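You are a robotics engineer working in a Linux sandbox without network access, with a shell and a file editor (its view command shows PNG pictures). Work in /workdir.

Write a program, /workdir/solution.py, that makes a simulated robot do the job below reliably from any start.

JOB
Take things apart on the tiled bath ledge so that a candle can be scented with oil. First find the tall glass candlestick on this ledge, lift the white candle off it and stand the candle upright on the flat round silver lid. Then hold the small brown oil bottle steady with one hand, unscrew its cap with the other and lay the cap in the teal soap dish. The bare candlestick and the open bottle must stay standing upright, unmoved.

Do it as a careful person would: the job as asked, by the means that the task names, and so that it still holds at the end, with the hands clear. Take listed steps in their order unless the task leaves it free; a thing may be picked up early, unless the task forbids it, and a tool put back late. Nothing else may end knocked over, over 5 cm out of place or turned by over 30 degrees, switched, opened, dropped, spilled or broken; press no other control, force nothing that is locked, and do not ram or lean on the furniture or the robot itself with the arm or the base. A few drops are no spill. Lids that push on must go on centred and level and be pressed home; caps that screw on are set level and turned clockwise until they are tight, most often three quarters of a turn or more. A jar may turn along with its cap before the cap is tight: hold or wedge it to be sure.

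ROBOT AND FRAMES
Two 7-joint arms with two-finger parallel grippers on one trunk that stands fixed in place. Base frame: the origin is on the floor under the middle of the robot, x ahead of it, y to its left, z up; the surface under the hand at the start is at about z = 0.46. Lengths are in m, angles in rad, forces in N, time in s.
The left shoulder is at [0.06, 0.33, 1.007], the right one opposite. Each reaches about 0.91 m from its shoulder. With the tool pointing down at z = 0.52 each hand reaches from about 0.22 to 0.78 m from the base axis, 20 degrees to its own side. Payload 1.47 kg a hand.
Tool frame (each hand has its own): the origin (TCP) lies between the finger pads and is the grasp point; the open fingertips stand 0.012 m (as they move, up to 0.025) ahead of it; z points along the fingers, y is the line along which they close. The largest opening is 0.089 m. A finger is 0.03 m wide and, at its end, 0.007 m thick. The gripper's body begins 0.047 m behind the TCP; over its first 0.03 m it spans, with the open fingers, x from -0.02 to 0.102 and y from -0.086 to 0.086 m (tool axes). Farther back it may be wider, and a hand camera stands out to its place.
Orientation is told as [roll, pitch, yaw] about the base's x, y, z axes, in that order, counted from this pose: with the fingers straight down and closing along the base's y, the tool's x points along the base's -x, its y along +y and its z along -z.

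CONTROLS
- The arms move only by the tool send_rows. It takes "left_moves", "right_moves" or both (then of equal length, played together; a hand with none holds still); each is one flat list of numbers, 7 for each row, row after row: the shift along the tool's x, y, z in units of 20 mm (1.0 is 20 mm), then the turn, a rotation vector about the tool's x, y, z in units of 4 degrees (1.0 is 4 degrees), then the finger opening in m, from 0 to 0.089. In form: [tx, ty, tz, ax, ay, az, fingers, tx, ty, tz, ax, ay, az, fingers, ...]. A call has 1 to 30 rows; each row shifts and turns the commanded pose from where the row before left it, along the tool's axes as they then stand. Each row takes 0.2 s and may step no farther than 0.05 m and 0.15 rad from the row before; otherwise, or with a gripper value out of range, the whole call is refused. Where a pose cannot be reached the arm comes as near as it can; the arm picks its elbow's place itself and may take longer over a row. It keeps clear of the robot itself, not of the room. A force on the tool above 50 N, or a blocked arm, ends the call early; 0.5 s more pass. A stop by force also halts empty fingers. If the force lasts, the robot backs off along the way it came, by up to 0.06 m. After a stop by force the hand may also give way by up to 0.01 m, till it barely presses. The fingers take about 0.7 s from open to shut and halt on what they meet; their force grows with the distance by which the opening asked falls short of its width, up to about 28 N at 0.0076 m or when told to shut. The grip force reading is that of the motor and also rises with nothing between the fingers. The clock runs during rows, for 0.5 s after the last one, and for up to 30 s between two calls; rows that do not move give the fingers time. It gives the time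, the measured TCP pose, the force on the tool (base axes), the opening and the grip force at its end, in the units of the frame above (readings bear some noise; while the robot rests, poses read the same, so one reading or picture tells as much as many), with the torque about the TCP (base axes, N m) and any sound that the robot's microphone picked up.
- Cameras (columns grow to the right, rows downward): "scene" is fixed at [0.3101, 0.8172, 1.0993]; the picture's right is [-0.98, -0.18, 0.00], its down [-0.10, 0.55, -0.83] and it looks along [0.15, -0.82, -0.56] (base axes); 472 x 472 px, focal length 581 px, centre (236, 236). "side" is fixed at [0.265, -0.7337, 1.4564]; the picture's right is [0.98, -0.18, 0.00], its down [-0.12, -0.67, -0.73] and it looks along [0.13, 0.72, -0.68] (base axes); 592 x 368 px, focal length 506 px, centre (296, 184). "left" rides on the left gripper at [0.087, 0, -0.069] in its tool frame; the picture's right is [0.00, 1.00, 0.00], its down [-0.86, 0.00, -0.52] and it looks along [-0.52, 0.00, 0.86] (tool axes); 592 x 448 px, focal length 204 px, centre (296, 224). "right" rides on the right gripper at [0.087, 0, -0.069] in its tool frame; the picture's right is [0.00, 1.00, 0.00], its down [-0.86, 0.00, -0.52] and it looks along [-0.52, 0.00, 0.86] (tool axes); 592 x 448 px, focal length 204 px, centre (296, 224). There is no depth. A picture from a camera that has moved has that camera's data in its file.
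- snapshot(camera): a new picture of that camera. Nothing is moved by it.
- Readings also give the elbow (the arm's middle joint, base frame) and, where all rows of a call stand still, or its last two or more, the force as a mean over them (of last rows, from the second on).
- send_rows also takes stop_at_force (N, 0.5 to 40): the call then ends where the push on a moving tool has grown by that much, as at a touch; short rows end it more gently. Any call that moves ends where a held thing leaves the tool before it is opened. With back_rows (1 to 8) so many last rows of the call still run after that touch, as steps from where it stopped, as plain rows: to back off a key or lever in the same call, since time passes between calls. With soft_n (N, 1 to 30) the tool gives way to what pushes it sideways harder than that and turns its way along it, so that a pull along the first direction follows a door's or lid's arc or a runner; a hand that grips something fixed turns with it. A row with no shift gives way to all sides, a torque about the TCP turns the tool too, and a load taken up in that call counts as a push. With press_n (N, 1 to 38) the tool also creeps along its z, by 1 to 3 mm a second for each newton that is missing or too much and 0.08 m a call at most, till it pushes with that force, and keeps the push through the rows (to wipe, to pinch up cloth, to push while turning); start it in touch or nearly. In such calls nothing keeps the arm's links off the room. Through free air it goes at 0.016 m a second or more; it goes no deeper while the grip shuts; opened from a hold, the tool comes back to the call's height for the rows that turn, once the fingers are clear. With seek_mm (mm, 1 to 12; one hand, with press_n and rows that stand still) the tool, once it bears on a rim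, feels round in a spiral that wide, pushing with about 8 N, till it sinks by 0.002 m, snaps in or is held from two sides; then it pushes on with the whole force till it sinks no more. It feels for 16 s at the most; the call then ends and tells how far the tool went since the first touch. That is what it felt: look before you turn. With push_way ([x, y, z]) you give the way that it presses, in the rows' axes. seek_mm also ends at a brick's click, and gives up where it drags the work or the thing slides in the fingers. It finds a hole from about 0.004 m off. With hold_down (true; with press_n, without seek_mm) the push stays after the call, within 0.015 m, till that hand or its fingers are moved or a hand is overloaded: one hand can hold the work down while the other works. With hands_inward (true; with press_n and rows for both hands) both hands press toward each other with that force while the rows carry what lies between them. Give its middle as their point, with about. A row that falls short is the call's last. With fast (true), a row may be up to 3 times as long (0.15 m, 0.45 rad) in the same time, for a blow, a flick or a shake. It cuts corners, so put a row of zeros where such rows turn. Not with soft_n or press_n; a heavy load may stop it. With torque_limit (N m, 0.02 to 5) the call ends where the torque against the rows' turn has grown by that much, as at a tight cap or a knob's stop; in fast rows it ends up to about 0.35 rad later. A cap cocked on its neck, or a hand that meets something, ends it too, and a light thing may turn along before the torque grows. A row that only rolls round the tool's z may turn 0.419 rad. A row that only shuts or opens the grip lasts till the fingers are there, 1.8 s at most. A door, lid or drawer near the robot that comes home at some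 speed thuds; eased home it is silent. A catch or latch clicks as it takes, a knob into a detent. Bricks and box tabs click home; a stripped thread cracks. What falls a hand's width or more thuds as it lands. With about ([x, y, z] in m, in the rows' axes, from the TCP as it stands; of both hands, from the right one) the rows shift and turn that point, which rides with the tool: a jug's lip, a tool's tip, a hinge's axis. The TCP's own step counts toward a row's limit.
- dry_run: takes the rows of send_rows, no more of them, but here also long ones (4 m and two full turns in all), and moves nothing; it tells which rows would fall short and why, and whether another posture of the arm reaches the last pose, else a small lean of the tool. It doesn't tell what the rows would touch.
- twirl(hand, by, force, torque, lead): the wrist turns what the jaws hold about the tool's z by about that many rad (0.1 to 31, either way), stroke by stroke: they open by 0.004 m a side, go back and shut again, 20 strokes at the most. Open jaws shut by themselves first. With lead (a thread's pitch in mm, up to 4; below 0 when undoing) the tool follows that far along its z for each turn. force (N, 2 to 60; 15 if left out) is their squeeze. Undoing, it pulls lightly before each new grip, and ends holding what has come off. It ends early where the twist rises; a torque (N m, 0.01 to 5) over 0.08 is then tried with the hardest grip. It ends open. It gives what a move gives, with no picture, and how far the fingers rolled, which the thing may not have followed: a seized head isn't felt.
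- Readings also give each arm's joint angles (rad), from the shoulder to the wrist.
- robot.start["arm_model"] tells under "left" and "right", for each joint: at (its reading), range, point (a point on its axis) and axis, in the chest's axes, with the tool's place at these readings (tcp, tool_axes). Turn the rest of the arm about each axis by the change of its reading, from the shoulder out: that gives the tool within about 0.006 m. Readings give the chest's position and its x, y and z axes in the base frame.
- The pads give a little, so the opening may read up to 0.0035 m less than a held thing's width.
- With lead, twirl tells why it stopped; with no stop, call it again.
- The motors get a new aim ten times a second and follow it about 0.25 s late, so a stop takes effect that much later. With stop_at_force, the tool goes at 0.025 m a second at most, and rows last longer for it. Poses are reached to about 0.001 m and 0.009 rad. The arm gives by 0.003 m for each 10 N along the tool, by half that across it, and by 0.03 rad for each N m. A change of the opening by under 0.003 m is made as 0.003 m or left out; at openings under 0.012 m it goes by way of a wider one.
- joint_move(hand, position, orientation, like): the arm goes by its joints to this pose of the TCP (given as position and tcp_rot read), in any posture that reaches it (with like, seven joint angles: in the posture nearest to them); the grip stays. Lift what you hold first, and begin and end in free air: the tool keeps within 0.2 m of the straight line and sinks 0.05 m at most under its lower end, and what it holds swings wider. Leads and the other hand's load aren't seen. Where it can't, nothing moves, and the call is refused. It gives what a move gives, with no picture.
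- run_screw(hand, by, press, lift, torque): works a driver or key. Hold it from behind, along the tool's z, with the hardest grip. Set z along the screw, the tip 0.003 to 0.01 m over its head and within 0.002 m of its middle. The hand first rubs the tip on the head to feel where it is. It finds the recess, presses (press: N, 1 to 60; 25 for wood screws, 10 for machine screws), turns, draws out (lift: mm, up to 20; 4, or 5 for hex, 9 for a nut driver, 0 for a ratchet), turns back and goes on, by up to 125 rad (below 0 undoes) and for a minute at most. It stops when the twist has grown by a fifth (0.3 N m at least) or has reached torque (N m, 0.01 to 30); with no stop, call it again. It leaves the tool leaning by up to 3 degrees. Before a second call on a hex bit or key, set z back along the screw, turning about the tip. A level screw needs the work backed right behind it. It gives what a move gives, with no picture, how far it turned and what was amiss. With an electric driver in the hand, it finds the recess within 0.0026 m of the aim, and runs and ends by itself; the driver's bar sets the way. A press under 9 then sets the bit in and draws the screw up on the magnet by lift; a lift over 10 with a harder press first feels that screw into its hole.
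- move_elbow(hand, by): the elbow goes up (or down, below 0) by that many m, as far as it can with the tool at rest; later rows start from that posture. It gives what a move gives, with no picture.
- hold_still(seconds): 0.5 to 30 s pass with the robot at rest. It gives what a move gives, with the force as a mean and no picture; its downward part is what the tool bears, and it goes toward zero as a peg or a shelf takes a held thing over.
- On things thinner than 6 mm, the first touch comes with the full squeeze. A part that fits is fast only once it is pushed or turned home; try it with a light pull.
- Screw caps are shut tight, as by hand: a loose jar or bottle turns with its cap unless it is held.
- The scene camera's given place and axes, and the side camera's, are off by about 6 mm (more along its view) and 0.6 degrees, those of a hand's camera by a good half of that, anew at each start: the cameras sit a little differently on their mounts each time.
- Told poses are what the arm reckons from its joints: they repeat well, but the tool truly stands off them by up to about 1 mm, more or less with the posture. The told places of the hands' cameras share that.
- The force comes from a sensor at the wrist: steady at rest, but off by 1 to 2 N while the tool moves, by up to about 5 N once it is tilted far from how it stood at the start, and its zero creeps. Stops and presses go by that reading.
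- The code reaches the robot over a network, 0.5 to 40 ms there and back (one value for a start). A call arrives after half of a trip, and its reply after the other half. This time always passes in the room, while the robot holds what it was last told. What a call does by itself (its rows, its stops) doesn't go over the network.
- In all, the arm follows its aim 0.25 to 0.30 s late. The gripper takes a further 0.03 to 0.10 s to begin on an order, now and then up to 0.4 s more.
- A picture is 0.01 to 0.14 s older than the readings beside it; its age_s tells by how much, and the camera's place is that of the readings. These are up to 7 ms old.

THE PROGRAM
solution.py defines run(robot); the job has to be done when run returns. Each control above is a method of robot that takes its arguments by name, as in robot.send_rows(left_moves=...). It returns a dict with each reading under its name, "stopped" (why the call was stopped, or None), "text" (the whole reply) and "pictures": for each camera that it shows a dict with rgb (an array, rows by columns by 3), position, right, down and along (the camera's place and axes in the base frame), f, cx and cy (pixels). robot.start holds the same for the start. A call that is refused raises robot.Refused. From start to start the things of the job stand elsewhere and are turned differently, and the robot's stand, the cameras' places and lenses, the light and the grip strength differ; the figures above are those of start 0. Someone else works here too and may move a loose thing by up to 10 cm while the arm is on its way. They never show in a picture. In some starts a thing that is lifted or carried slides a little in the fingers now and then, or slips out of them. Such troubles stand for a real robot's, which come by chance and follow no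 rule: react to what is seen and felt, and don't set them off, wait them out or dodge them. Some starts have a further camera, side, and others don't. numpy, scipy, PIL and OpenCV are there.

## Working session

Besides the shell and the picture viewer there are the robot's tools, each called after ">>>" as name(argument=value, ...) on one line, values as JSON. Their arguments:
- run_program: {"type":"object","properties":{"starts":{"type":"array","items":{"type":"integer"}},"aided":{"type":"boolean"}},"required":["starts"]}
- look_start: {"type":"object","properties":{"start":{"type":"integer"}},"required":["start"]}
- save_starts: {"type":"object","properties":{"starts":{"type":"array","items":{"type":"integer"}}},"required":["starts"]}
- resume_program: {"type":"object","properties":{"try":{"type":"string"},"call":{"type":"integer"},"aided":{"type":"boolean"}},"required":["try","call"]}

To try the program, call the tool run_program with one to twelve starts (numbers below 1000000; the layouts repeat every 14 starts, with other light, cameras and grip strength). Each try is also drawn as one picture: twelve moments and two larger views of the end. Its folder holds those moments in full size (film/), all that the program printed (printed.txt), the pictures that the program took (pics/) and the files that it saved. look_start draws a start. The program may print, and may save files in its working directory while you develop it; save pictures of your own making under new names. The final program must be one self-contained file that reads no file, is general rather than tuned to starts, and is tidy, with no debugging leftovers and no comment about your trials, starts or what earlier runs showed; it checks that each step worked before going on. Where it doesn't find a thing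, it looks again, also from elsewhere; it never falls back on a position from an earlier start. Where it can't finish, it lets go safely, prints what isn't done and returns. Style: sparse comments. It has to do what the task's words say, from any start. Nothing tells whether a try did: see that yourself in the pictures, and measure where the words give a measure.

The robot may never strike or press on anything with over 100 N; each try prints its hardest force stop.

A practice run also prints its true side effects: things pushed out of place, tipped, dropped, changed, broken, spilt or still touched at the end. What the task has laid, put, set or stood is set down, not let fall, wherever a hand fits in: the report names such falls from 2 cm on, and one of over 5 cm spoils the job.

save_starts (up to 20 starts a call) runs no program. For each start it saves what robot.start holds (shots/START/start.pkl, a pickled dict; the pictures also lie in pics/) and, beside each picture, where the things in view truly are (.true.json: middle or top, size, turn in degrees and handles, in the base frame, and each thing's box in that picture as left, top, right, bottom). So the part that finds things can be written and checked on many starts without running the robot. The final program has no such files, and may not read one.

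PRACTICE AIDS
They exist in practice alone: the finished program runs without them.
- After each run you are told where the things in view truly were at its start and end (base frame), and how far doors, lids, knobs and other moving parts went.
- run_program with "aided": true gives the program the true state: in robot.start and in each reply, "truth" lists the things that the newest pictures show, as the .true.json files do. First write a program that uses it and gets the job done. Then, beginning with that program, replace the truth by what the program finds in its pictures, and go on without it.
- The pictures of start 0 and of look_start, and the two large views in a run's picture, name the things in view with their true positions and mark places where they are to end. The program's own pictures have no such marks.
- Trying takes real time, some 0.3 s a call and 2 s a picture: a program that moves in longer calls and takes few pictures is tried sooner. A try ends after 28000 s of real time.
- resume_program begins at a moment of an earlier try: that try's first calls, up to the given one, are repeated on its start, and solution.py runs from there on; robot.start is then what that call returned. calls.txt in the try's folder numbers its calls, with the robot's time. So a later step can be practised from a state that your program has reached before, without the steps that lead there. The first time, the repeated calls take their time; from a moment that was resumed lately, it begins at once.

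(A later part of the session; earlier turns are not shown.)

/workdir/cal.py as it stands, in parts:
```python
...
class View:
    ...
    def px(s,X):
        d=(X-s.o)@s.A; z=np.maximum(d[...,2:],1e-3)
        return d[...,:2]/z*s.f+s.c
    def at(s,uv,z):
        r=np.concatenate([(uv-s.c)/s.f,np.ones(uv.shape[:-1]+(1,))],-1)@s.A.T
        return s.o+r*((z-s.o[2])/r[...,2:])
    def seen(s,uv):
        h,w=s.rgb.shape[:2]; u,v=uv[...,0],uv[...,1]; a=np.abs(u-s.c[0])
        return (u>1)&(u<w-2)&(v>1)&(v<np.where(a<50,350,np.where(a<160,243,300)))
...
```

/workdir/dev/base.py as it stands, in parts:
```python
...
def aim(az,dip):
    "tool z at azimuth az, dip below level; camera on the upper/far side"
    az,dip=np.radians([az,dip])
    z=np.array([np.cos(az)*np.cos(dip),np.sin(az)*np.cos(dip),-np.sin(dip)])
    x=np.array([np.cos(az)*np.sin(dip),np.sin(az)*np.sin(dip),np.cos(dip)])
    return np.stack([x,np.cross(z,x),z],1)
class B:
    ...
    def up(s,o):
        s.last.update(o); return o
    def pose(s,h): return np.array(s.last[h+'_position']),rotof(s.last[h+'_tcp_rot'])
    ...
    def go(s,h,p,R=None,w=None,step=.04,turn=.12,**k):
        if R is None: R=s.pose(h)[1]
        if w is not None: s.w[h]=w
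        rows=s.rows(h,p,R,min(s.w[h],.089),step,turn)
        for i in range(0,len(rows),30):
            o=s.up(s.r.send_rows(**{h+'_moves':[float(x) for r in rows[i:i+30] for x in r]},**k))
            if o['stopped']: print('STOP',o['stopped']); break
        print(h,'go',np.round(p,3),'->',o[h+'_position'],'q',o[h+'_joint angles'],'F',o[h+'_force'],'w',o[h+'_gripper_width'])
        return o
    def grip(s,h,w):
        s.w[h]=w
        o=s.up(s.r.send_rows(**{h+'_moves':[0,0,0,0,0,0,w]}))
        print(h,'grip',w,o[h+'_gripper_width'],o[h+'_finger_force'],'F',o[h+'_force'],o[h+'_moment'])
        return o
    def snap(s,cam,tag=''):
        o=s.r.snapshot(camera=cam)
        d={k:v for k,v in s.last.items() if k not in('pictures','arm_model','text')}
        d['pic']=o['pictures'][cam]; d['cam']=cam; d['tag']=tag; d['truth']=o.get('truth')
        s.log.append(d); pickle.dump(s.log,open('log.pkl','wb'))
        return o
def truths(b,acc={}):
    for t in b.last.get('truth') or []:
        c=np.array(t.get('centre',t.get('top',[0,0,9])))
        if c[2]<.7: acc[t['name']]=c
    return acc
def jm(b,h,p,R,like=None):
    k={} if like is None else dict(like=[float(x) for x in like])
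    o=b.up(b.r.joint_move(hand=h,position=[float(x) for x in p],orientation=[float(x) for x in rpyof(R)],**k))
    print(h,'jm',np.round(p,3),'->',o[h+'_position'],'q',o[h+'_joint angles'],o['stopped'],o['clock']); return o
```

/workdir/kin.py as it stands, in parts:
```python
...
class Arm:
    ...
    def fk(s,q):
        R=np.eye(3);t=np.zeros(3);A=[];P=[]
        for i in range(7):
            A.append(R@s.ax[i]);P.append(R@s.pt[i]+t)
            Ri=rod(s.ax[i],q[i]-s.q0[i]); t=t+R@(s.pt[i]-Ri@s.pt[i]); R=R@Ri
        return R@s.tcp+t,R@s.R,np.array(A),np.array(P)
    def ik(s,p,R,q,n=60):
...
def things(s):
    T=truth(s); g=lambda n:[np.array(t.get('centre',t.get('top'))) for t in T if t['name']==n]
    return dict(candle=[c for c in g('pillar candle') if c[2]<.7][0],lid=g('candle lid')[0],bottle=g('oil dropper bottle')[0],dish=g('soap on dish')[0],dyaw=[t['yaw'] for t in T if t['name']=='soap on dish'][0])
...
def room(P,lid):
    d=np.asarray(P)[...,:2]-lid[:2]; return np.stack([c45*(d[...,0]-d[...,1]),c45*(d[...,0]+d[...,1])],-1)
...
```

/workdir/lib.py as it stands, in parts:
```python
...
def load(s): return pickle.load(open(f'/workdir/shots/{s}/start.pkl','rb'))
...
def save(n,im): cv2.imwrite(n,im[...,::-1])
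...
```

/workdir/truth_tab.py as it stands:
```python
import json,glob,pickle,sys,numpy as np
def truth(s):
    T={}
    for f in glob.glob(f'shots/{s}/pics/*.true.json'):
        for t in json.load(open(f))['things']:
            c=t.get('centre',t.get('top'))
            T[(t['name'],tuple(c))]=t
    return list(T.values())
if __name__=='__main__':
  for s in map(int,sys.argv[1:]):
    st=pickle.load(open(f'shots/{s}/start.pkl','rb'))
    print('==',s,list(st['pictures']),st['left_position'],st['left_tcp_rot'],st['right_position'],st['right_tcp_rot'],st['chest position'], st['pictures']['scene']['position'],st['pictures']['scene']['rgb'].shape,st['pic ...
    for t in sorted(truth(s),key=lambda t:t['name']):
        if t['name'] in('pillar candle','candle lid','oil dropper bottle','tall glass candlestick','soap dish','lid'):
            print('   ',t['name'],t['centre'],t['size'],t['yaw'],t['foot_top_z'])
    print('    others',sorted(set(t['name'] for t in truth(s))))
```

```bash
cd /workdir; python3 - <<'E'
from kin import *
from cal import View
L=pickle.load(open('runs/005_start6/log.pkl','rb'));lid=things(6)['lid']
m=np.r_[np.array([1.3,.8,-6.8])/1e3,np.radians([-.22,-.35,-.18])]
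a,b,c=View(L[3]['pic'],m),View(L[4]['pic'],m),View(L[5]['pic'],m)
P=lambda x,y:np.array([(x+384)/2-.5,y/2-.5])
for z in(.8,.78,.775,.77,.765):
    print(z,'top',room(a.at(P(472,387),z),lid).round(4),room(b.at(P(410,0),z),lid).round(4),room(b.at(P(800,290),z),lid).round(4),'bot',room(a.at(P(428,418),z),lid).round(4),room(b.at(P(270,0),z),lid).round(4),room(b.at(P(725,520),z),lid).round(4))
def vert(obs):
    A=[];B=[]
    for v,uv in obs:
        o=room(v.o,lid);d=room(v.at(uv,.5),lid)-o;n=np.array([-d[1],d[0]])/np.linalg.norm(d);A.append(n);B.append(n@o)
    return np.linalg.lstsq(np.array(A),np.array(B),rcond=None)[0].round(4)
print('far',vert([(a,P(358,322)),(b,P(510,290)),(c,P(800,1270-720))]),'near',vert([(a,P(412,410)),(b,P(665,470)),(c,P(800,1368-720))]))
for z in(.688,.69,.692,.694):
    print(z,a.at(P(208,398),z).round(4),b.at(P(212,426),z).round(4),np.linalg.norm(b.at(P(142,430),z)-b.at(P(283,430),z)))
E
```

```text
0.8 top [ 0.1129 -0.3081] [ 0.2167 -0.2991] [ 0.1401 -0.3043] bot [ 0.1085 -0.2902] [ 0.2254 -0.2749] [ 0.1224 -0.2746]
0.78 top [ 0.1195 -0.3266] [ 0.2659 -0.3388] [ 0.1462 -0.3469] bot [ 0.1142 -0.3053] [ 0.2796 -0.3009] [ 0.1185 -0.3003]
0.775 top [ 0.1212 -0.3312] [ 0.2782 -0.3487] [ 0.1477 -0.3575] bot [ 0.1156 -0.309 ] [ 0.2931 -0.3074] [ 0.1175 -0.3068]
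0.77 top [ 0.1228 -0.3359] [ 0.2905 -0.3586] [ 0.1492 -0.3682] bot [ 0.1171 -0.3128] [ 0.3067 -0.3138] [ 0.1165 -0.3132]
0.765 top [ 0.1244 -0.3405] [ 0.3028 -0.3685] [ 0.1507 -0.3788] bot [ 0.1185 -0.3166] [ 0.3202 -0.3203] [ 0.1155 -0.3197]
far [ 0.1749 -0.3217] near [ 0.1261 -0.3144]
0.688 [ 0.6874 -0.2019  0.688 ] [ 0.6887 -0.2013  0.688 ] 0.05684088298553635
0.69 [ 0.6869 -0.2008  0.69  ] [ 0.6882 -0.2004  0.69  ] 0.05607009868760142
0.692 [ 0.6864 -0.1997  0.692 ] [ 0.6878 -0.1995  0.692 ] 0.055299314389666475
0.694 [ 0.6859 -0.1986  0.694 ] [ 0.6874 -0.1986  0.694 ] 0.054528530091731635
```

```bash
cd /workdir; cat > dev/p4.py <<'E'
def dry(b,h,p,R,w):
    rows=b.rows(h,p,R,w,.02,.1)
    o=b.r.dry_run(**{h+'_moves':[float(x) for r in rows for x in r]}); print('dry',h,o['text'][:300])
def run(robot):
    b=B(robot); T=truths(b); t=T['oil dropper bottle']
    p,R=b.pose('right'); b.go('right',[p[0],p[1],1.0])
    p,R=b.pose('left'); b.go('left',[p[0],p[1],.9])
    jm(b,'left',[.52,.34,.82],aim(90,90),[0,0.2,0,2.1,0,.8,1.5])
    Rh=aim(25,12); ph=np.array([t[0],t[1],.492])-.008*Rh[:,2]
    jm(b,'right',[.55,-.03,1.0],aim(25,-10),[.45,.2,.1,2.2,-2.85,.9,2.85])
    b.go('right',ph-.06*Rh[:,2]+[0,0,.25],Rh,w=.06); b.snap('right','r0')
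    b.go('right',ph-.06*Rh[:,2],Rh); b.snap('right','r1'); b.snap('left','l1')
    b.go('right',ph,Rh,step=.015); b.snap('right','r2')
    b.grip('right',0); b.snap('right','r3')
    R=aim(60,90)
    b.go('left',[t[0],t[1],.70],R,w=.04); b.snap('left','l2')
    dry(b,'left',[t[0],t[1],.553],R,.04)
    b.go('left',[t[0],t[1],.60],R,step=.02); b.snap('left','l3')
    b.go('left',[t[0],t[1],.553],R,step=.01); b.snap('left','l4'); b.snap('right','r4'); b.snap('scene','s')
    for a in(-40,-20,0,100,120,140): dry(b,'left',[t[0],t[1],.553],aim(a,90),.04)
E
cat dev/base.py dev/p4.py > solution.py
```

```text
(no output)
```

>>> run_program(starts=[7], aided=true)

```text
start 7: the program ran to its end; ended at 29 s after 28 calls; force stops 0; side effects: oil is still touched; picture: runs/006_start7/film.png
truly, at the start (base frame, m): pillar candle middle [0.597, -0.068, 0.666], turned -56.0 degrees; candle lid middle [0.693, 0.156, 0.466], turned -45.0 degrees; oil dropper bottle middle [0.544, 0.106, 0.5], turned -45.0 degrees; soap on dish top [0.694, 0.419, 0.47], turned 138.0 degrees; tall glass candlestick middle [0.597, -0.068, 0.548], turned -56.0 degrees; silk rose middle [0.724, -0.023, 0.559], turned -45.0 degrees; lid middle [0.544, 0.106, 0.534], turned -45.0 degrees; lid middle [0.728, -0.445, 0.848], turned -125.0 degrees; clay mask jar middle [0.728, -0.445, 0.825], turned -125.0 degrees; first table drawer middle [0.51, -0.485, 0.682], slid to 0.0 (shut 0.0, open 0.34); leaf sprig middle [0.776, 0.013, 0.57], turned -45.0 degrees; silk rose middle [0.798, -0.073, 0.553], turned -45.0 degrees
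truly, at the end (base frame, m): pillar candle middle [0.597, -0.068, 0.666], turned -56.0 degrees; candle lid middle [0.693, 0.156, 0.466], turned -45.0 degrees; oil dropper bottle middle [0.545, 0.106, 0.5], turned -45.0 degrees; soap on dish top [0.694, 0.419, 0.47], turned 138.0 degrees; tall glass candlestick middle [0.597, -0.068, 0.548], turned -56.0 degrees; lid middle [0.545, 0.106, 0.535], turned -45.0 degrees; silk rose middle [0.724, -0.023, 0.559], turned -45.0 degrees; leaf sprig middle [0.776, 0.013, 0.57], turned -45.0 degrees; silk rose middle [0.812, 0.039, 0.56], turned -45.0 degrees; silk rose middle [0.845, 0.098, 0.551], turned -45.0 degrees; silk rose middle [0.798, -0.073, 0.553], turned -45.0 degrees; leaf sprig middle [0.875, 0.122, 0.563], turned -45.0 degrees; silk rose middle [0.897, 0.159, 0.548], turned -45.0 degrees; soap dish middle [0.694, 0.419, 0.472], turned 138.0 degrees; silk rose middle [0.915, 0.128, 0.549], turned -45.0 degrees; silk rose middle [0.924, 0.051, 0.554], turned -45.0 degrees
truly, parts that move: first table drawer slides from 0 (shut) to 340 (open) mm: 0 at the start, 0 to 0 on the way, 0 at the end
right go [ 0.49  -0.128  1.   ] -> [0.49, -0.1289, 1.0] q [-0.298, -0.005, 0.735, 1.95, 0.003, 1.194, -2.707] F [0.2, 0.3, -0.3] w 0.0888
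left go [0.352 0.301 0.9  ] -> [0.3519, 0.301, 0.9] q [0.81, -0.691, -0.689, 2.717, -0.489, 1.042, -2.639] F [-0.2, -0.3, -0.2] w 0.0888
left jm [0.52 0.34 0.82] -> [0.5201, 0.3404, 0.8196] q [0.108, 0.199, -0.131, 2.265, 0.042, 0.682, 1.517] None 7.8
right jm [ 0.55 -0.03  1.  ] -> [0.5505, -0.0303, 1.0] q [0.316, 0.115, 0.297, 2.519, -2.967, 1.244, 3.018] None 14.9
right go [0.484 0.078 0.756] -> [0.4836, 0.0789, 0.7561] q [0.541, 0.742, 0.372, 2.251, -2.704, 1.295, 2.836] F [0.3, 0.3, 0.2] w 0.06
right go [0.484 0.078 0.506] -> [0.4831, 0.0778, 0.5067] q [0.672, 1.536, 0.23, 1.637, -2.862, 1.45, 2.922] F [0.4, 0.5, 0.2] w 0.06
right go [0.537 0.103 0.494] -> [0.5362, 0.1028, 0.4953] q [0.658, 1.621, 0.222, 1.37, -2.873, 1.251, 2.882] F [-3.2, -1.4, 6.6] w 0.06
right grip 0 0.0312 27.6 F [-2.8, -0.5, 5.7] [-0.3, 0.53, -0.06]
left go [0.544 0.106 0.7  ] -> [0.5452, 0.107, 0.7005] q [0.387, 0.66, 0.042, 1.965, -0.049, 0.517, 1.513] F [-0.1, 0.1, 0.1] w 0.0396
dry left every row is in reach
left go [0.544 0.106 0.6  ] -> [0.5432, 0.1055, 0.6003] q [0.393, 0.925, 0.037, 1.864, -0.082, 0.353, 1.541] F [-0.1, -0.1, 0.1] w 0.0396
left go [0.544 0.106 0.553] -> [0.544, 0.1057, 0.5523] q [0.41, 1.065, 0.019, 1.775, -0.082, 0.302, 1.538] F [-0.1, 0.0, 0.0] w 0.0396
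dry left every row is in reach
dry left every row is in reach
dry left every row is in reach
dry left every row is in reach
dry left every row is in reach
dry left every row is in reach
```

```bash
cd /workdir; python3 - <<'E'
from lib import *
L=pickle.load(open('runs/006_start7/log.pkl','rb'));D={d['tag']:d['pic']['rgb'] for d in L}
cr=lambda im,x,y,w,h:cv2.resize(im[y:y+h,x:x+w],(560,420),interpolation=cv2.INTER_CUBIC)
ims=[cr(D['r1'],156,100,280,210),cr(D['r4'],116,80,360,270),cr(D['s'],60,130,400,300),cr(D['l2'],226,120,140,105),cr(D['l3'],196,140,200,150),cr(D['l4'],176,170,240,180)]
save('o.png',np.vstack([np.hstack(ims[:3]),np.hstack(ims[3:])]))
E
```

```text
(no output)
```

View /workdir/o.png

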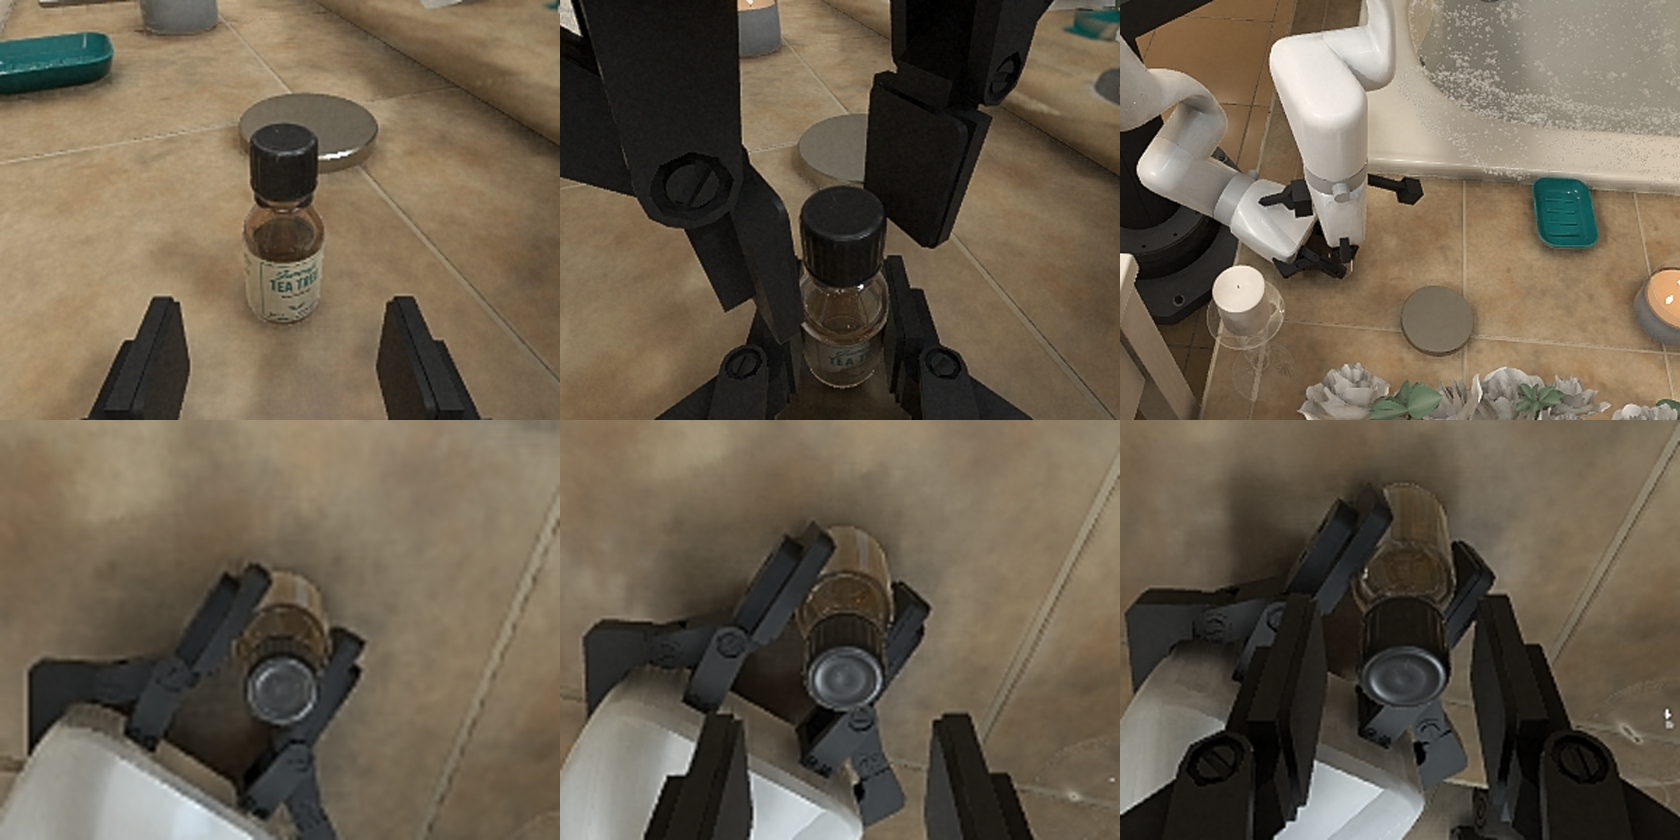

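```bash
cd /workdir; cat > dev/p4.py <<'E'
def st(b,tag):
    o=b.last; print(tag,'L',o['left_position'],round(o['left_tcp_rot'][2],2),o['left_force'],o['left_moment'],o['left_gripper_width'],'R',o['right_force'],o['right_moment'][2],o['stopped'])
def rows(b,L,**k): return b.up(b.r.send_rows(left_moves=[float(x) for r in L for x in r],**k))
def run(robot):
    b=B(robot); T=truths(b); t=T['oil dropper bottle']
    p,R=b.pose('right'); b.go('right',[p[0],p[1],1.0])
    p,R=b.pose('left'); b.go('left',[p[0],p[1],.9])
    jm(b,'left',[.52,.34,.82],aim(90,90),[0,0.2,0,2.1,0,.8,1.5])
    Rh=aim(25,18); ph=np.array([t[0],t[1],.494])-.008*Rh[:,2]
    jm(b,'right',[.55,-.03,1.0],aim(25,-10),[.45,.2,.1,2.2,-2.85,.9,2.85])
    b.go('right',ph-.06*Rh[:,2]+[0,0,.25],Rh,w=.06)
    b.go('right',ph-.06*Rh[:,2],Rh)
    b.go('right',ph,Rh,step=.015)
    b.grip('right',0)
    R=aim(0,90)
    b.go('left',[t[0],t[1],.70],R,w=.036)
    b.go('left',[t[0],t[1],.553],R,step=.015)
    for k in range(8):
        rows(b,[[0,0,0,0,0,0,0]]); st(b,'shut')
        for j in range(2):
            rows(b,[[0,0,0,0,0,-2.5,0]]*3); st(b,' turn')
        rows(b,[[0,0,-.1,0,0,0,0]]+[[0,0,0,0,0,0,0]]*2); st(b,' pull')
        if b.last['left_force'][2]>-1.5 and k>0: b.snap('right','off'); break
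        rows(b,[[0,0,.1,0,0,0,0]]); rows(b,[[0,0,0,0,0,0,.034]])
        b.snap('right','k')
        rows(b,[[0,0,0,0,0,5,.034]]*3)
E
cat dev/base.py dev/p4.py | sed "s/^        print(h,'go'/        if np.abs(o[h+'_force']).max()>2 or np.linalg.norm(np.array(o[h+'_position'])-p)>.004: print(h,'go'/" > solution.py
```

```text
(no output)
```

>>> run_program(starts=[7], aided=true)

```text
start 7: the program ran to its end; ended at 65 s after 47 calls; force stops 0; side effects: oil is still touched; oil/cap is still touched; picture: runs/007_start7/film.png
truly, at the start (base frame, m): pillar candle middle [0.597, -0.068, 0.666], turned -56.0 degrees; candle lid middle [0.693, 0.156, 0.466], turned -45.0 degrees; oil dropper bottle middle [0.544, 0.106, 0.5], turned -45.0 degrees; soap on dish top [0.694, 0.419, 0.47], turned 138.0 degrees; tall glass candlestick middle [0.597, -0.068, 0.548], turned -56.0 degrees; silk rose middle [0.724, -0.023, 0.559], turned -45.0 degrees; lid middle [0.544, 0.106, 0.534], turned -45.0 degrees; lid middle [0.728, -0.445, 0.848], turned -125.0 degrees; clay mask jar middle [0.728, -0.445, 0.825], turned -125.0 degrees; first table drawer middle [0.51, -0.485, 0.682], slid to 0.0 (shut 0.0, open 0.34); leaf sprig middle [0.776, 0.013, 0.57], turned -45.0 degrees; silk rose middle [0.798, -0.073, 0.553], turned -45.0 degrees
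truly, at the end (base frame, m): pillar candle middle [0.597, -0.068, 0.666], turned -56.0 degrees; candle lid middle [0.693, 0.156, 0.466], turned -45.0 degrees; oil dropper bottle middle [0.544, 0.107, 0.5], turned -45.0 degrees; soap on dish top [0.694, 0.419, 0.47], turned 138.0 degrees; tall glass candlestick middle [0.597, -0.068, 0.548], turned -56.0 degrees; lid middle [0.544, 0.107, 0.539], turned -105.0 degrees; silk rose middle [0.724, -0.023, 0.559], turned -45.0 degrees; leaf sprig middle [0.776, 0.013, 0.57], turned -45.0 degrees; silk rose middle [0.812, 0.039, 0.56], turned -45.0 degrees; silk rose middle [0.845, 0.098, 0.551], turned -45.0 degrees; silk rose middle [0.798, -0.073, 0.553], turned -45.0 degrees; leaf sprig middle [0.875, 0.122, 0.563], turned -45.0 degrees; silk rose middle [0.897, 0.159, 0.548], turned -45.0 degrees; soap dish middle [0.694, 0.419, 0.472], turned 138.0 degrees; silk rose middle [0.915, 0.128, 0.549], turned -45.0 degrees; silk rose middle [0.924, 0.051, 0.554], turned -45.0 degrees
truly, parts that move: first table drawer slides from 0 (shut) to 340 (open) mm: 0 at the start, 0 to 0 on the way, 0 at the end
404, 0.8196] q [0.108, 0.199, -0.131, 2.265, 0.042, 0.682, 1.517] None 7.8
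right jm [ 0.55 -0.03  1.  ] -> [0.5505, -0.0303, 1.0] q [0.316, 0.115, 0.297, 2.519, -2.967, 1.244, 3.018] None 14.9
right grip 0 0.0312 27.4 F [0.1, 0.0, 0.0] [-0.03, -0.1, -0.03]
shut L [0.5442, 0.1056, 0.5523] -3.14 [-0.5, 0.3, 0.1] [0.01, -0.05, 0.0] 0.0232 R [0.0, -0.2, 0.0] -0.02 None
 turn L [0.5441, 0.1053, 0.5527] -2.61 [-0.3, -0.2, 0.2] [-0.06, 0.07, -0.02] 0.0232 R [0.3, 0.2, 0.1] -0.02 None
 turn L [0.5444, 0.1053, 0.553] -2.09 [-0.4, 0.0, 0.3] [-0.02, -0.05, -0.01] 0.0232 R [-0.1, 0.3, 0.2] -0.03 None
 pull L [0.5441, 0.106, 0.5537] -2.09 [1.4, -1.0, -2.6] [0.0, -0.05, 0.0] 0.0232 R [-1.5, 1.0, 2.3] -0.02 None
shut L [0.5436, 0.1057, 0.5522] -3.14 [-1.0, 0.2, 0.2] [0.0, 0.0, 0.0] 0.0236 R [0.9, 0.0, 0.2] -0.02 None
 turn L [0.5434, 0.1054, 0.5525] -2.62 [-0.4, -0.1, -0.1] [0.0, -0.02, -0.01] 0.0236 R [0.7, 0.3, 0.2] -0.02 None
 turn L [0.5441, 0.1053, 0.553] -2.09 [-0.3, -1.0, 0.2] [0.04, -0.01, 0.0] 0.0236 R [0.3, 1.3, 0.2] -0.01 None
 pull L [0.5436, 0.1053, 0.5538] -2.09 [1.1, -1.4, -2.8] [0.0, -0.09, 0.01] 0.0236 R [-1.4, 1.9, 2.3] -0.06 None
shut L [0.5437, 0.1059, 0.5527] -3.14 [-0.2, 0.2, 0.4] [-0.04, -0.02, -0.01] 0.0232 R [0.1, 0.5, 0.2] -0.02 None
 turn L [0.5439, 0.1057, 0.553] -2.62 [0.1, -0.5, 0.2] [-0.02, -0.02, -0.01] 0.0232 R [0.2, 0.9, 0.1] -0.02 None
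 turn L [0.5444, 0.1053, 0.5533] -2.09 [-0.9, 0.1, 2.9] [0.03, 0.0, -0.03] 0.0232 R [0.2, 1.0, 0.1] 0.0 None
 pull L [0.5438, 0.1059, 0.5539] -2.09 [1.5, -1.0, -2.3] [0.0, -0.07, 0.01] 0.0232 R [-1.5, 1.4, 2.0] -0.04 None
shut L [0.5439, 0.1059, 0.5526] -3.14 [0.4, 0.3, 0.5] [-0.02, -0.02, -0.01] 0.0232 R [0.0, 0.1, 0.2] -0.02 None
 turn L [0.5439, 0.1057, 0.553] -2.62 [0.1, -0.2, -0.1] [0.0, -0.04, -0.01] 0.0232 R [0.0, 0.4, 0.1] -0.03 None
 turn L [0.5442, 0.1055, 0.5533] -2.09 [-0.8, 0.3, 2.7] [0.04, -0.03, -0.03] 0.0232 R [-0.1, 0.3, 0.1] 0.01 None
 pull L [0.5437, 0.1059, 0.5539] -2.09 [1.2, -0.7, -2.1] [0.0, -0.08, 0.01] 0.0232 R [-1.4, 1.0, 1.7] -0.04 None
shut L [0.5436, 0.106, 0.5524] -3.14 [0.3, -0.2, 0.3] [-0.04, 0.02, -0.01] 0.0236 R [0.0, 0.6, 0.2] -0.02 None
 turn L [0.5439, 0.106, 0.5528] -2.62 [-0.1, -0.2, 0.2] [-0.01, -0.03, 0.0] 0.0236 R [0.0, 0.6, 0.1] -0.03 None
 turn L [0.544, 0.1056, 0.5529] -2.09 [0.0, -0.4, 0.1] [-0.01, -0.02, -0.01] 0.0236 R [0.2, 0.7, 0.1] -0.01 None
 pull L [0.5438, 0.1058, 0.5538] -2.09 [0.1, -0.5, 0.0] [0.03, -0.01, -0.01] 0.0236 R [-0.1, 0.5, 0.3] -0.02 None
```

```bash
cd /workdir; cat > e3.py <<'E'
from kin import *
from cal import View
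def fake(p,R):
    A=R@np.array([[0,1,0],[-.8558,0,-.5173],[-.5173,0,.8558]]).T
    return View(dict(rgb=np.zeros((448,592,3)),f=203.9,cx=296,cy=224,position=np.array(p)+R@[.0866,0,-.0697],right=A[:,0],down=A[:,1],along=A[:,2]))
S=[([.56,.20,.84],-160,90),([.54,.02,.92],-100,72),([.60,.03,.92],-35,52),([.55,.10,.90],10,55),([.58,.26,.80],70,75)]
V=[fake(p,aim(a,d)) for p,a,d in S]
print([v.o.round(2).tolist() for v in V])
a=np.linspace(0,6.28,12);C=np.stack([np.cos(a),np.sin(a),0*a],1)
for s in range(14):
    t=things(s);lid=t['lid'];w=lambda x,y,z:np.array([lid[0]+c45*(x+y),lid[1]+c45*(y-x),z])
    out=[]
    for n,P in(('candle',t['candle']+[0,0,.024]+.035*C),('lid',lid+.06*C),('cap',t['bottle']+[0,0,.04]+.025*C),('dish',t['dish']+.08*C),('side',np.array([w(.11+d,-.305,.8) for d in(0,.05,.12)])),('front',np.array([w(.11,-.305-d,.8) for d in(0,.05,.12)]))):
        out.append(n+' '+''.join(str(i) if v.seen(v.px(P)).all() else '.' for i,v in enumerate(V)))
    print(s,*out)
A=Arm(load(0),'right');q=A.ik(np.array([.52,-.30,1.05]),aim(0,-10),[0,0,0.1,2.2,-2.8,1.1,2.8]);print(q.round(2),A.fk(q)[3][3:5].round(2))
E
python3 e3.py
cat > dev/p3.py <<'E'
def run(robot):
    b=B(robot)
    p,R=b.pose('right'); b.go('right',[p[0],p[1],1.0]); b.go('right',[.45,-.34,1.05])
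    jm(b,'right',[.55,-.32,1.05],aim(-5,-10),[0,0.1,0.1,2.4,-2.8,1.2,2.8])
    p,R=b.pose('left'); b.go('left',[p[0],p[1],.9])
    S=[([.56,.20,.84],-160,90),([.54,.02,.92],-100,72),([.60,.03,.92],-35,52),([.55,.10,.90],10,55),([.58,.26,.80],70,75)]
    for i,(p,a,d) in enumerate(S):
        if i: b.go('left',p,aim(a,d))
        else: jm(b,'left',p,aim(a,d),[.3,0.2,0,2.1,0,.8,-2.4])
        b.up(robot.hold_still(seconds=.5)); b.snap('left','v')
E
cat dev/base.py dev/p3.py | sed "s/^        print(h,'go'/        if np.linalg.norm(np.array(o[h+'_position'])-p)>.004: print(h,'go'/" > solution.py
```

```text
[[0.48, 0.17, 0.91], [0.53, -0.04, 1.01], [0.62, 0.02, 1.03], [0.58, 0.11, 1.01], [0.6, 0.32, 0.89]]
0 candle 01... lid 0..34 cap 01234 dish 0.... side .1... front .....
1 candle .12.. lid 0..3. cap 01234 dish ...34 side ..2.. front ..2..
2 candle .123. lid 0..3. cap 01234 dish 01..4 side ..2.. front ..2..
3 candle .1... lid 0..3. cap 01234 dish 01.34 side ..2.. front ..2..
4 candle .123. lid 0..3. cap 01234 dish 01..4 side ..2.. front ..2..
5 candle 0.23. lid 0..3. cap 01234 dish 0.... side ..2.. front ..2..
6 candle .123. lid 0..3. cap 01234 dish ...34 side ..2.. front ..2..
7 candle .1... lid 0..3. cap 01234 dish ...34 side ..2.. front ..2..
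8 candle 0123. lid 0..34 cap 01234 dish 01..4 side .1.3. front .1...
9 candle 0123. lid 0..34 cap 01234 dish 0...4 side .12.. front ..2..
10 candle .1... lid 0..34 cap 01234 dish 01.34 side .1... front .....
11 candle .1... lid 0..3. cap 01234 dish ...34 side ..2.. front ..2..
12 candle .123. lid 0..34 cap 0123. dish 01..4 side ..2.. front ..2..
13 candle 01... lid 0..34 cap 01234 dish 01..4 side .1... front .....Traceback (most recent call last):
  File "/workdir/e3.py", line 16, in <module>
    A=Arm(load(0),'right');q=A.ik(np.array([.52,-.30,1.05]),aim(0,-10),[0,0,0.1,2.2,-2.8,1.1,2.8]);print(q.round(2),A.fk(q)[3][3:5].round(2))
                                                                                                         ^^^^^^^
AttributeError: 'NoneType' object has no attribute 'round'
```

```bash
cd /workdir; cat > e3.py <<'E'
from kin import *
from cal import View
def fake(p,R):
    A=R@np.array([[0,1,0],[-.8558,0,-.5173],[-.5173,0,.8558]]).T
    return View(dict(rgb=np.zeros((448,592,3)),f=203.9,cx=296,cy=224,position=np.array(p)+R@[.0866,0,-.0697],right=A[:,0],down=A[:,1],along=A[:,2]))
a=np.linspace(0,6.28,12);C=np.stack([np.cos(a),np.sin(a),0*a],1)
G={k:[] for k in('candle','side','front','lid','cap','dish')}
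for s in range(14):
    t=things(s);lid=t['lid'];w=lambda x,y,z:np.array([lid[0]+c45*(x+y),lid[1]+c45*(y-x),z])
    for n,P in(('candle',t['candle']+[0,0,.024]+.06*C),('lid',lid+.09*C),('cap',t['bottle']+[0,0,.04]+.07*C),('dish',t['dish']+.1*C),('side',np.array([w(.11+d,-.305,.8) for d in(0,.05,.15)])),('front',np.array([w(.11,-.305-d,.8) for d in(0,.05,.12)]))): G[n].append(P)
G={k:np.array(v) for k,v in G.items()}
def cov(p,az,d):
    v=fake(p,aim(az,d)); return {k:round(float(v.seen(v.px(P)).all(1).mean()),2) for k,P in G.items()},v.o.round(2)
for z,keys in((1.0,('candle','side','front')),(.86,('lid','cap','dish'))):
  for az in(-160,-130,-100,-70,-40,-10,30,70):
    best=[]
    for x in np.arange(.4,.66,.04):
        for y in np.arange(-.04,.34,.04):
            for d in range(40,95,10):
                c,o=cov([x,y,z],az,d); best.append((round(sum(c[k] for k in keys)+.1*sum(c.values()),2),round(x,2),round(y,2),d,list(c.values()),o.tolist()))
    print(z,az,*max(best))
A=Arm(load(0),'right')
for p in([.55,-.32,1.05],[.62,-.32,1.05],[.62,-.3,1.0]):
  for az in(-5,-20):
    q=A.ik(np.array(p),aim(az,-10),[0,0,0.1,2.2,-2.8,1.1,2.8]);print(p,az,q if q is None else (q.round(2),A.fk(q)[3][3:5].round(2).tolist()))
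E
python3 e3.py
```

```text
1.0 -160 3.42 0.52 0.04 90 [0.86, 1.0, 1.0, 1.0, 1.0, 0.71] [0.44, 0.01, 1.07]
1.0 -130 3.49 0.6 0.28 50 [1.0, 1.0, 1.0, 0.0, 1.0, 0.86] [0.59, 0.26, 1.11]
1.0 -100 3.48 0.6 0.0 70 [1.0, 1.0, 1.0, 0.71, 0.71, 0.43] [0.59, -0.06, 1.1]
1.0 -70 3.49 0.56 0.32 40 [1.0, 1.0, 1.0, 0.86, 0.79, 0.21] [0.56, 0.32, 1.11]
1.0 -40 3.55 0.4 0.32 40 [1.0, 1.0, 1.0, 1.0, 1.0, 0.5] [0.4, 0.32, 1.11]
1.0 -10 3.6 0.4 0.24 50 [1.0, 1.0, 1.0, 1.0, 1.0, 1.0] [0.42, 0.24, 1.11]
1.0 30 3.33 0.4 -0.04 70 [1.0, 1.0, 0.79, 1.0, 1.0, 0.64] [0.45, -0.01, 1.1]
1.0 70 2.65 0.48 -0.04 90 [1.0, 0.57, 0.79, 0.0, 0.57, 0.0] [0.51, 0.04, 1.07]
0.86 -160 3.24 0.56 0.24 90 [0.14, 0.0, 0.0, 1.0, 1.0, 0.93] [0.48, 0.21, 0.93]
0.86 -130 3.31 0.56 0.2 90 [0.07, 0.0, 0.0, 1.0, 1.0, 1.0] [0.5, 0.13, 0.93]
0.86 -100 3.3 0.64 0.16 90 [0.0, 0.0, 0.0, 1.0, 1.0, 1.0] [0.62, 0.07, 0.93]
0.86 -70 3.22 0.64 0.28 80 [0.0, 0.0, 0.0, 1.0, 1.0, 0.93] [0.67, 0.21, 0.94]
0.86 -40 3.35 0.64 0.12 90 [0.5, 0.0, 0.0, 1.0, 1.0, 1.0] [0.71, 0.06, 0.93]
0.86 -10 3.36 0.44 0.24 60 [0.57, 0.0, 0.0, 1.0, 1.0, 1.0] [0.48, 0.23, 0.96]
0.86 30 3.45 0.4 -0.04 50 [1.0, 0.29, 0.21, 1.0, 1.0, 1.0] [0.42, -0.03, 0.97]
0.86 70 3.32 0.52 0.0 60 [0.21, 0.0, 0.0, 1.0, 1.0, 1.0] [0.53, 0.04, 0.96]
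[0.55, -0.32, 1.05] -5 None
[0.55, -0.32, 1.05] -20 (array([ 0.1 , -0.24,  0.19,  2.73, -2.46,  1.2 ,  2.79]), [[0.04, -0.32, 1.3], [0.3, -0.26, 1.08]])
[0.62, -0.32, 1.05] -5 None
[0.62, -0.32, 1.05] -20 (array([ 0.06, -0.01,  0.16,  2.5 , -2.53,  1.19,  2.78]), [[0.11, -0.32, 1.3], [0.37, -0.26, 1.08]])
[0.62, -0.3, 1.0] -5 (array([ 0.02,  0.08,  0.12,  2.56, -2.91,  1.26,  3.02]), [[0.13, -0.32, 1.29], [0.36, -0.29, 1.03]])
[0.62, -0.3, 1.0] -20 (array([ 0.1 ,  0.14,  0.2 ,  2.5 , -2.5 ,  1.35,  2.82]), [[0.15, -0.31, 1.29], [0.37, -0.24, 1.03]])
```

```bash
cd /workdir; cat > dev/p3.py <<'E'
def run(robot):
    b=B(robot)
    p,R=b.pose('right'); b.go('right',[p[0],p[1],1.0]); b.go('right',[.52,-.40,1.05])
    jm(b,'right',[.60,-.42,1.03],aim(-30,-10),[-.1,0.1,0.2,2.5,-2.5,1.3,2.8])
    p,R=b.pose('left'); b.go('left',[p[0],p[1],.9])
    S=[([.56,.20,.86],-135,90),([.60,.02,1.0],-100,70),([.44,.24,1.0],-15,50),([.47,.03,.94],5,55),([.62,.12,.84],-40,90)]
    for i,(p,a,d) in enumerate(S):
        if i: b.go('left',p,aim(a,d))
        else: jm(b,'left',p,aim(a,d),[.25,0.3,0,2.0,0,.85,-2.1])
        b.up(robot.hold_still(seconds=.5)); b.snap('left','v')
E
cat dev/base.py dev/p3.py | sed "s/^        print(h,'go'/        if np.linalg.norm(np.array(o[h+'_position'])-p)>.004: print(h,'go'/" > solution.py
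```

```text
(no output)
```

>>> run_program(starts=[12,13,2,9], aided=true)

```text
start 12: the program ran to its end; ended at 26 s after 19 calls; force stops 0; side effects: none; picture: runs/008_start12/film.png
truly, at the start (base frame, m): pillar candle middle [0.701, -0.133, 0.666], turned 15.0 degrees; candle lid middle [0.764, 0.156, 0.466], turned -45.0 degrees; oil dropper bottle middle [0.615, 0.106, 0.5], turned -45.0 degrees; soap on dish top [0.6, 0.252, 0.47], turned -59.0 degrees; tall glass candlestick middle [0.701, -0.133, 0.548], turned 15.0 degrees; tablet middle [0.569, -0.739, 0.805], turned -137.0 degrees; stylus middle [0.682, -0.582, 0.805], turned -37.0 degrees; makeup brush middle [0.781, -0.548, 0.816], turned -41.0 degrees; first table drawer middle [0.58, -0.486, 0.682], slid to 0.0 (shut 0.0, open 0.34); charging stand middle [0.887, -0.774, 0.869], turned -135.0 degrees; lid middle [0.799, -0.445, 0.848], turned -125.0 degrees; clay mask jar middle [0.799, -0.445, 0.825], turned -125.0 degrees; pillar candle middle [0.707, -1.018, 0.845], turned -45.0 degrees; lid middle [0.615, 0.106, 0.534], turned -45.0 degrees; soap dish middle [0.6, 0.252, 0.472], turned -59.0 degrees; second table drawer middle [0.247, -0.819, 0.682], slid to 0.0 (shut 0.0, open 0.34)
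truly, at the end (base frame, m): pillar candle middle [0.701, -0.133, 0.666], turned 15.0 degrees; candle lid middle [0.764, 0.156, 0.466], turned -45.0 degrees; oil dropper bottle middle [0.615, 0.106, 0.5], turned -45.0 degrees; soap on dish top [0.6, 0.252, 0.47], turned -59.0 degrees; tall glass candlestick middle [0.701, -0.133, 0.548], turned 15.0 degrees; lid middle [0.799, -0.445, 0.848], turned -125.0 degrees; stylus middle [0.682, -0.582, 0.805], turned -37.0 degrees; clay mask jar middle [0.799, -0.445, 0.825], turned -125.0 degrees; lid middle [0.615, 0.106, 0.534], turned -45.0 degrees; makeup brush middle [0.781, -0.548, 0.816], turned -41.0 degrees; leaf sprig middle [0.847, 0.013, 0.57], turned -45.0 degrees; silk rose middle [0.795, -0.024, 0.559], turned -45.0 degrees; first table drawer middle [0.58, -0.486, 0.682], slid to 0.0 (shut 0.0, open 0.34); silk rose middle [0.883, 0.039, 0.56], turned -45.0 degrees; tablet middle [0.569, -0.739, 0.805], turned -137.0 degrees; silk rose middle [0.916, 0.098, 0.551], turned -45.0 degrees
truly, parts that move: first table drawer slides from 0 (shut) to 340 (open) mm: 0 at the start, 0 to 0 on the way, 0 at the end; second table drawer slides from 0 (shut) to 340 (open) mm: 0 at the start, 0 to 0 on the way, 0 at the end
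right jm [ 0.6  -0.42  1.03] -> [0.6001, -0.4205, 1.0302] q [0.01, 0.0, 0.042, 2.553, -2.541, 1.251, 2.819] None 8.5
left jm [0.56 0.2  0.86] -> [0.5606, 0.2002, 0.8597] q [0.232, 0.281, 0.023, 2.011, -0.007, 0.846, -2.093] None 10.9

start 13: the program ran to its end; ended at 33 s after 19 calls; force stops 0; side effects: none; picture: runs/008_start13/film.png
truly, at the start (base frame, m): pillar candle middle [0.515, -0.008, 0.666], turned -30.0 degrees; candle lid middle [0.658, 0.191, 0.466], turned -45.0 degrees; oil dropper bottle middle [0.509, 0.142, 0.5], turned -45.0 degrees; soap on dish top [0.522, 0.27, 0.47], turned 167.0 degrees; tall glass candlestick middle [0.515, -0.008, 0.548], turned -30.0 degrees; lid middle [0.693, -0.41, 0.848], turned -125.0 degrees; clay mask jar middle [0.693, -0.41, 0.825], turned -125.0 degrees; silk rose middle [0.689, 0.012, 0.559], turned -45.0 degrees; leaf sprig middle [0.741, 0.048, 0.57], turned -45.0 degrees; silk rose middle [0.763, -0.037, 0.553], turned -45.0 degrees; silk rose middle [0.777, 0.075, 0.56], turned -45.0 degrees; hand towel middle [0.907, -0.273, 0.986], its own corners [[0.969, -0.194, 0.828], [0.818, -0.326, 0.831], [0.848, -0.354, 0.829], [0.99, -0.212, 0.836]], 9% lying open; lid middle [0.509, 0.142, 0.534], turned -45.0 degrees; soap dish middle [0.522, 0.27, 0.472], turned 167.0 degrees; silk rose middle [0.81, 0.133, 0.551], turned -45.0 degrees; leaf sprig middle [0.84, 0.157, 0.563], turned -45.0 degrees
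truly, at the end (base frame, m): pillar candle middle [0.515, -0.008, 0.666], turned -30.0 degrees; candle lid middle [0.658, 0.191, 0.466], turned -45.0 degrees; oil dropper bottle middle [0.509, 0.142, 0.5], turned -45.0 degrees; soap on dish top [0.522, 0.27, 0.47], turned 167.0 degrees; tall glass candlestick middle [0.515, -0.008, 0.548], turned -30.0 degrees; lid middle [0.693, -0.41, 0.848], turned -125.0 degrees; clay mask jar middle [0.693, -0.41, 0.825], turned -125.0 degrees; stylus middle [0.576, -0.546, 0.805], turned -37.0 degrees; makeup brush middle [0.675, -0.512, 0.816], turned -41.0 degrees; leaf sprig middle [0.741, 0.048, 0.57], turned -45.0 degrees; silk rose middle [0.689, 0.012, 0.559], turned -45.0 degrees; silk rose middle [0.777, 0.075, 0.56], turned -45.0 degrees; leaf sprig middle [0.84, 0.157, 0.563], turned -45.0 degrees; lid middle [0.509, 0.142, 0.534], turned -45.0 degrees; silk rose middle [0.81, 0.133, 0.551], turned -45.0 degrees; silk rose middle [0.763, -0.037, 0.553], turned -45.0 degrees
truly, parts that move: first table drawer slides from 0 (shut) to 340 (open) mm: 0 at the start, 0 to 0 on the way, 0 at the end
right jm [ 0.6  -0.42  1.03] -> [0.6003, -0.4196, 1.0297] q [-0.302, 0.0, 0.354, 2.553, -2.545, 1.25, 2.815] None 11.6
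left jm [0.56 0.2  0.86] -> [0.5598, 0.1999, 0.8602] q [0.202, 0.281, 0.058, 2.007, -0.026, 0.855, -2.08] None 18.8

start 2: the program ran to its end; ended at 31 s after 19 calls; force stops 0; side effects: none; picture: runs/008_start2/film.png
truly, at the start (base frame, m): pillar candle middle [0.648, -0.153, 0.666], turned 89.0 degrees; candle lid middle [0.693, 0.156, 0.466], turned -45.0 degrees; oil dropper bottle middle [0.544, 0.106, 0.5], turned -45.0 degrees; soap on dish top [0.571, 0.255, 0.47], turned -146.0 degrees; tall glass candlestick middle [0.648, -0.153, 0.548], turned 89.0 degrees; lid middle [0.728, -0.445, 0.848], turned -125.0 degrees; silk rose middle [0.724, -0.023, 0.559], turned -45.0 degrees; clay mask jar middle [0.728, -0.445, 0.825], turned -125.0 degrees; leaf sprig middle [0.776, 0.013, 0.57], turned -45.0 degrees; silk rose middle [0.798, -0.073, 0.553], turned -45.0 degrees; lid middle [0.544, 0.106, 0.534], turned -45.0 degrees; silk rose middle [0.812, 0.039, 0.56], turned -45.0 degrees; hand towel middle [0.942, -0.308, 0.986], its own corners [[1.004, -0.229, 0.828], [0.854, -0.362, 0.831], [0.884, -0.389, 0.829], [1.025, -0.247, 0.836]], 9% lying open; first table drawer middle [0.51, -0.485, 0.682], slid to 0.0 (shut 0.0, open 0.34); soap dish middle [0.571, 0.255, 0.472], turned -146.0 degrees
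truly, at the end (base frame, m): pillar candle middle [0.648, -0.153, 0.666], turned 89.0 degrees; candle lid middle [0.693, 0.156, 0.466], turned -45.0 degrees; oil dropper bottle middle [0.544, 0.106, 0.5], turned -45.0 degrees; soap on dish top [0.571, 0.255, 0.47], turned -146.0 degrees; tall glass candlestick middle [0.648, -0.153, 0.548], turned 89.0 degrees; lid middle [0.728, -0.445, 0.848], turned -125.0 degrees; clay mask jar middle [0.728, -0.445, 0.825], turned -125.0 degrees; stylus middle [0.611, -0.582, 0.805], turned -37.0 degrees; makeup brush middle [0.711, -0.548, 0.816], turned -41.0 degrees; leaf sprig middle [0.776, 0.013, 0.57], turned -45.0 degrees; lid middle [0.544, 0.106, 0.534], turned -45.0 degrees; silk rose middle [0.724, -0.023, 0.559], turned -45.0 degrees; silk rose middle [0.812, 0.039, 0.56], turned -45.0 degrees; leaf sprig middle [0.875, 0.122, 0.563], turned -45.0 degrees; silk rose middle [0.845, 0.098, 0.551], turned -45.0 degrees; hand towel middle [0.942, -0.308, 0.986], its own corners [[1.004, -0.229, 0.828], [0.854, -0.362, 0.831], [0.884, -0.389, 0.829], [1.025, -0.247, 0.836]], 9% lying open
truly, parts that move: first table drawer slides from 0 (shut) to 340 (open) mm: 0 at the start, 0 to 0 on the way, 0 at the end
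right jm [ 0.6  -0.42  1.03] -> [0.6002, -0.42, 1.0296] q [-0.463, 0.0, 0.517, 2.553, -2.539, 1.251, 2.813] None 12.7
left jm [0.56 0.2  0.86] -> [0.5599, 0.2, 0.8596] q [0.236, 0.286, 0.017, 2.002, -0.002, 0.862, -2.105] None 15.3

start 9: the program ran to its end; ended at 31 s after 19 calls; force stops 0; side effects: none; picture: runs/008_start9/film.png
truly, at the start (base frame, m): pillar candle middle [0.737, -0.076, 0.666], turned -45.0 degrees; candle lid middle [0.728, 0.191, 0.466], turned -45.0 degrees; oil dropper bottle middle [0.58, 0.142, 0.5], turned -45.0 degrees; soap on dish top [0.505, 0.231, 0.47], turned -27.0 degrees; tall glass candlestick middle [0.737, -0.076, 0.548], turned -45.0 degrees; lid middle [0.764, -0.41, 0.848], turned -125.0 degrees; clay mask jar middle [0.764, -0.41, 0.825], turned -125.0 degrees; first table drawer middle [0.545, -0.45, 0.682], slid to 0.0 (shut 0.0, open 0.34); silk rose middle [0.76, 0.012, 0.559], turned -45.0 degrees; leaf sprig middle [0.811, 0.048, 0.57], turned -45.0 degrees; silk rose middle [0.833, -0.037, 0.553], turned -45.0 degrees; stylus middle [0.646, -0.546, 0.805], turned -37.0 degrees; makeup brush middle [0.746, -0.512, 0.816], turned -41.0 degrees; lid middle [0.58, 0.142, 0.534], turned -45.0 degrees; soap dish middle [0.505, 0.231, 0.472], turned -27.0 degrees; silk rose middle [0.848, 0.075, 0.56], turned -45.0 degrees
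truly, at the end (base frame, m): pillar candle middle [0.737, -0.076, 0.666], turned -45.0 degrees; candle lid middle [0.728, 0.191, 0.466], turned -45.0 degrees; oil dropper bottle middle [0.58, 0.142, 0.5], turned -45.0 degrees; soap on dish top [0.505, 0.231, 0.47], turned -27.0 degrees; tall glass candlestick middle [0.737, -0.076, 0.548], turned -45.0 degrees; lid middle [0.764, -0.41, 0.848], turned -125.0 degrees; stylus middle [0.646, -0.546, 0.805], turned -37.0 degrees; clay mask jar middle [0.764, -0.41, 0.825], turned -125.0 degrees; makeup brush middle [0.746, -0.512, 0.816], turned -41.0 degrees; lid middle [0.58, 0.142, 0.534], turned -45.0 degrees; leaf sprig middle [0.811, 0.048, 0.57], turned -45.0 degrees; silk rose middle [0.76, 0.012, 0.559], turned -45.0 degrees; silk rose middle [0.848, 0.075, 0.56], turned -45.0 degrees; first table drawer middle [0.545, -0.45, 0.682], slid to 0.0 (shut 0.0, open 0.34); silk rose middle [0.833, -0.037, 0.553], turned -45.0 degrees; tablet middle [0.534, -0.703, 0.805], turned -137.0 degrees
truly, parts that move: first table drawer slides from 0 (shut) to 340 (open) mm: 0 at the start, 0 to 0 on the way, 0 at the end
right jm [ 0.6  -0.42  1.03] -> [0.6006, -0.4196, 1.03] q [-0.391, 0.003, 0.449, 2.55, -2.532, 1.253, 2.808] None 12.2
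left jm [0.56 0.2  0.86] -> [0.5601, 0.1993, 0.8596] q [0.236, 0.283, 0.021, 2.007, -0.007, 0.852, -2.098] None 15.1
```

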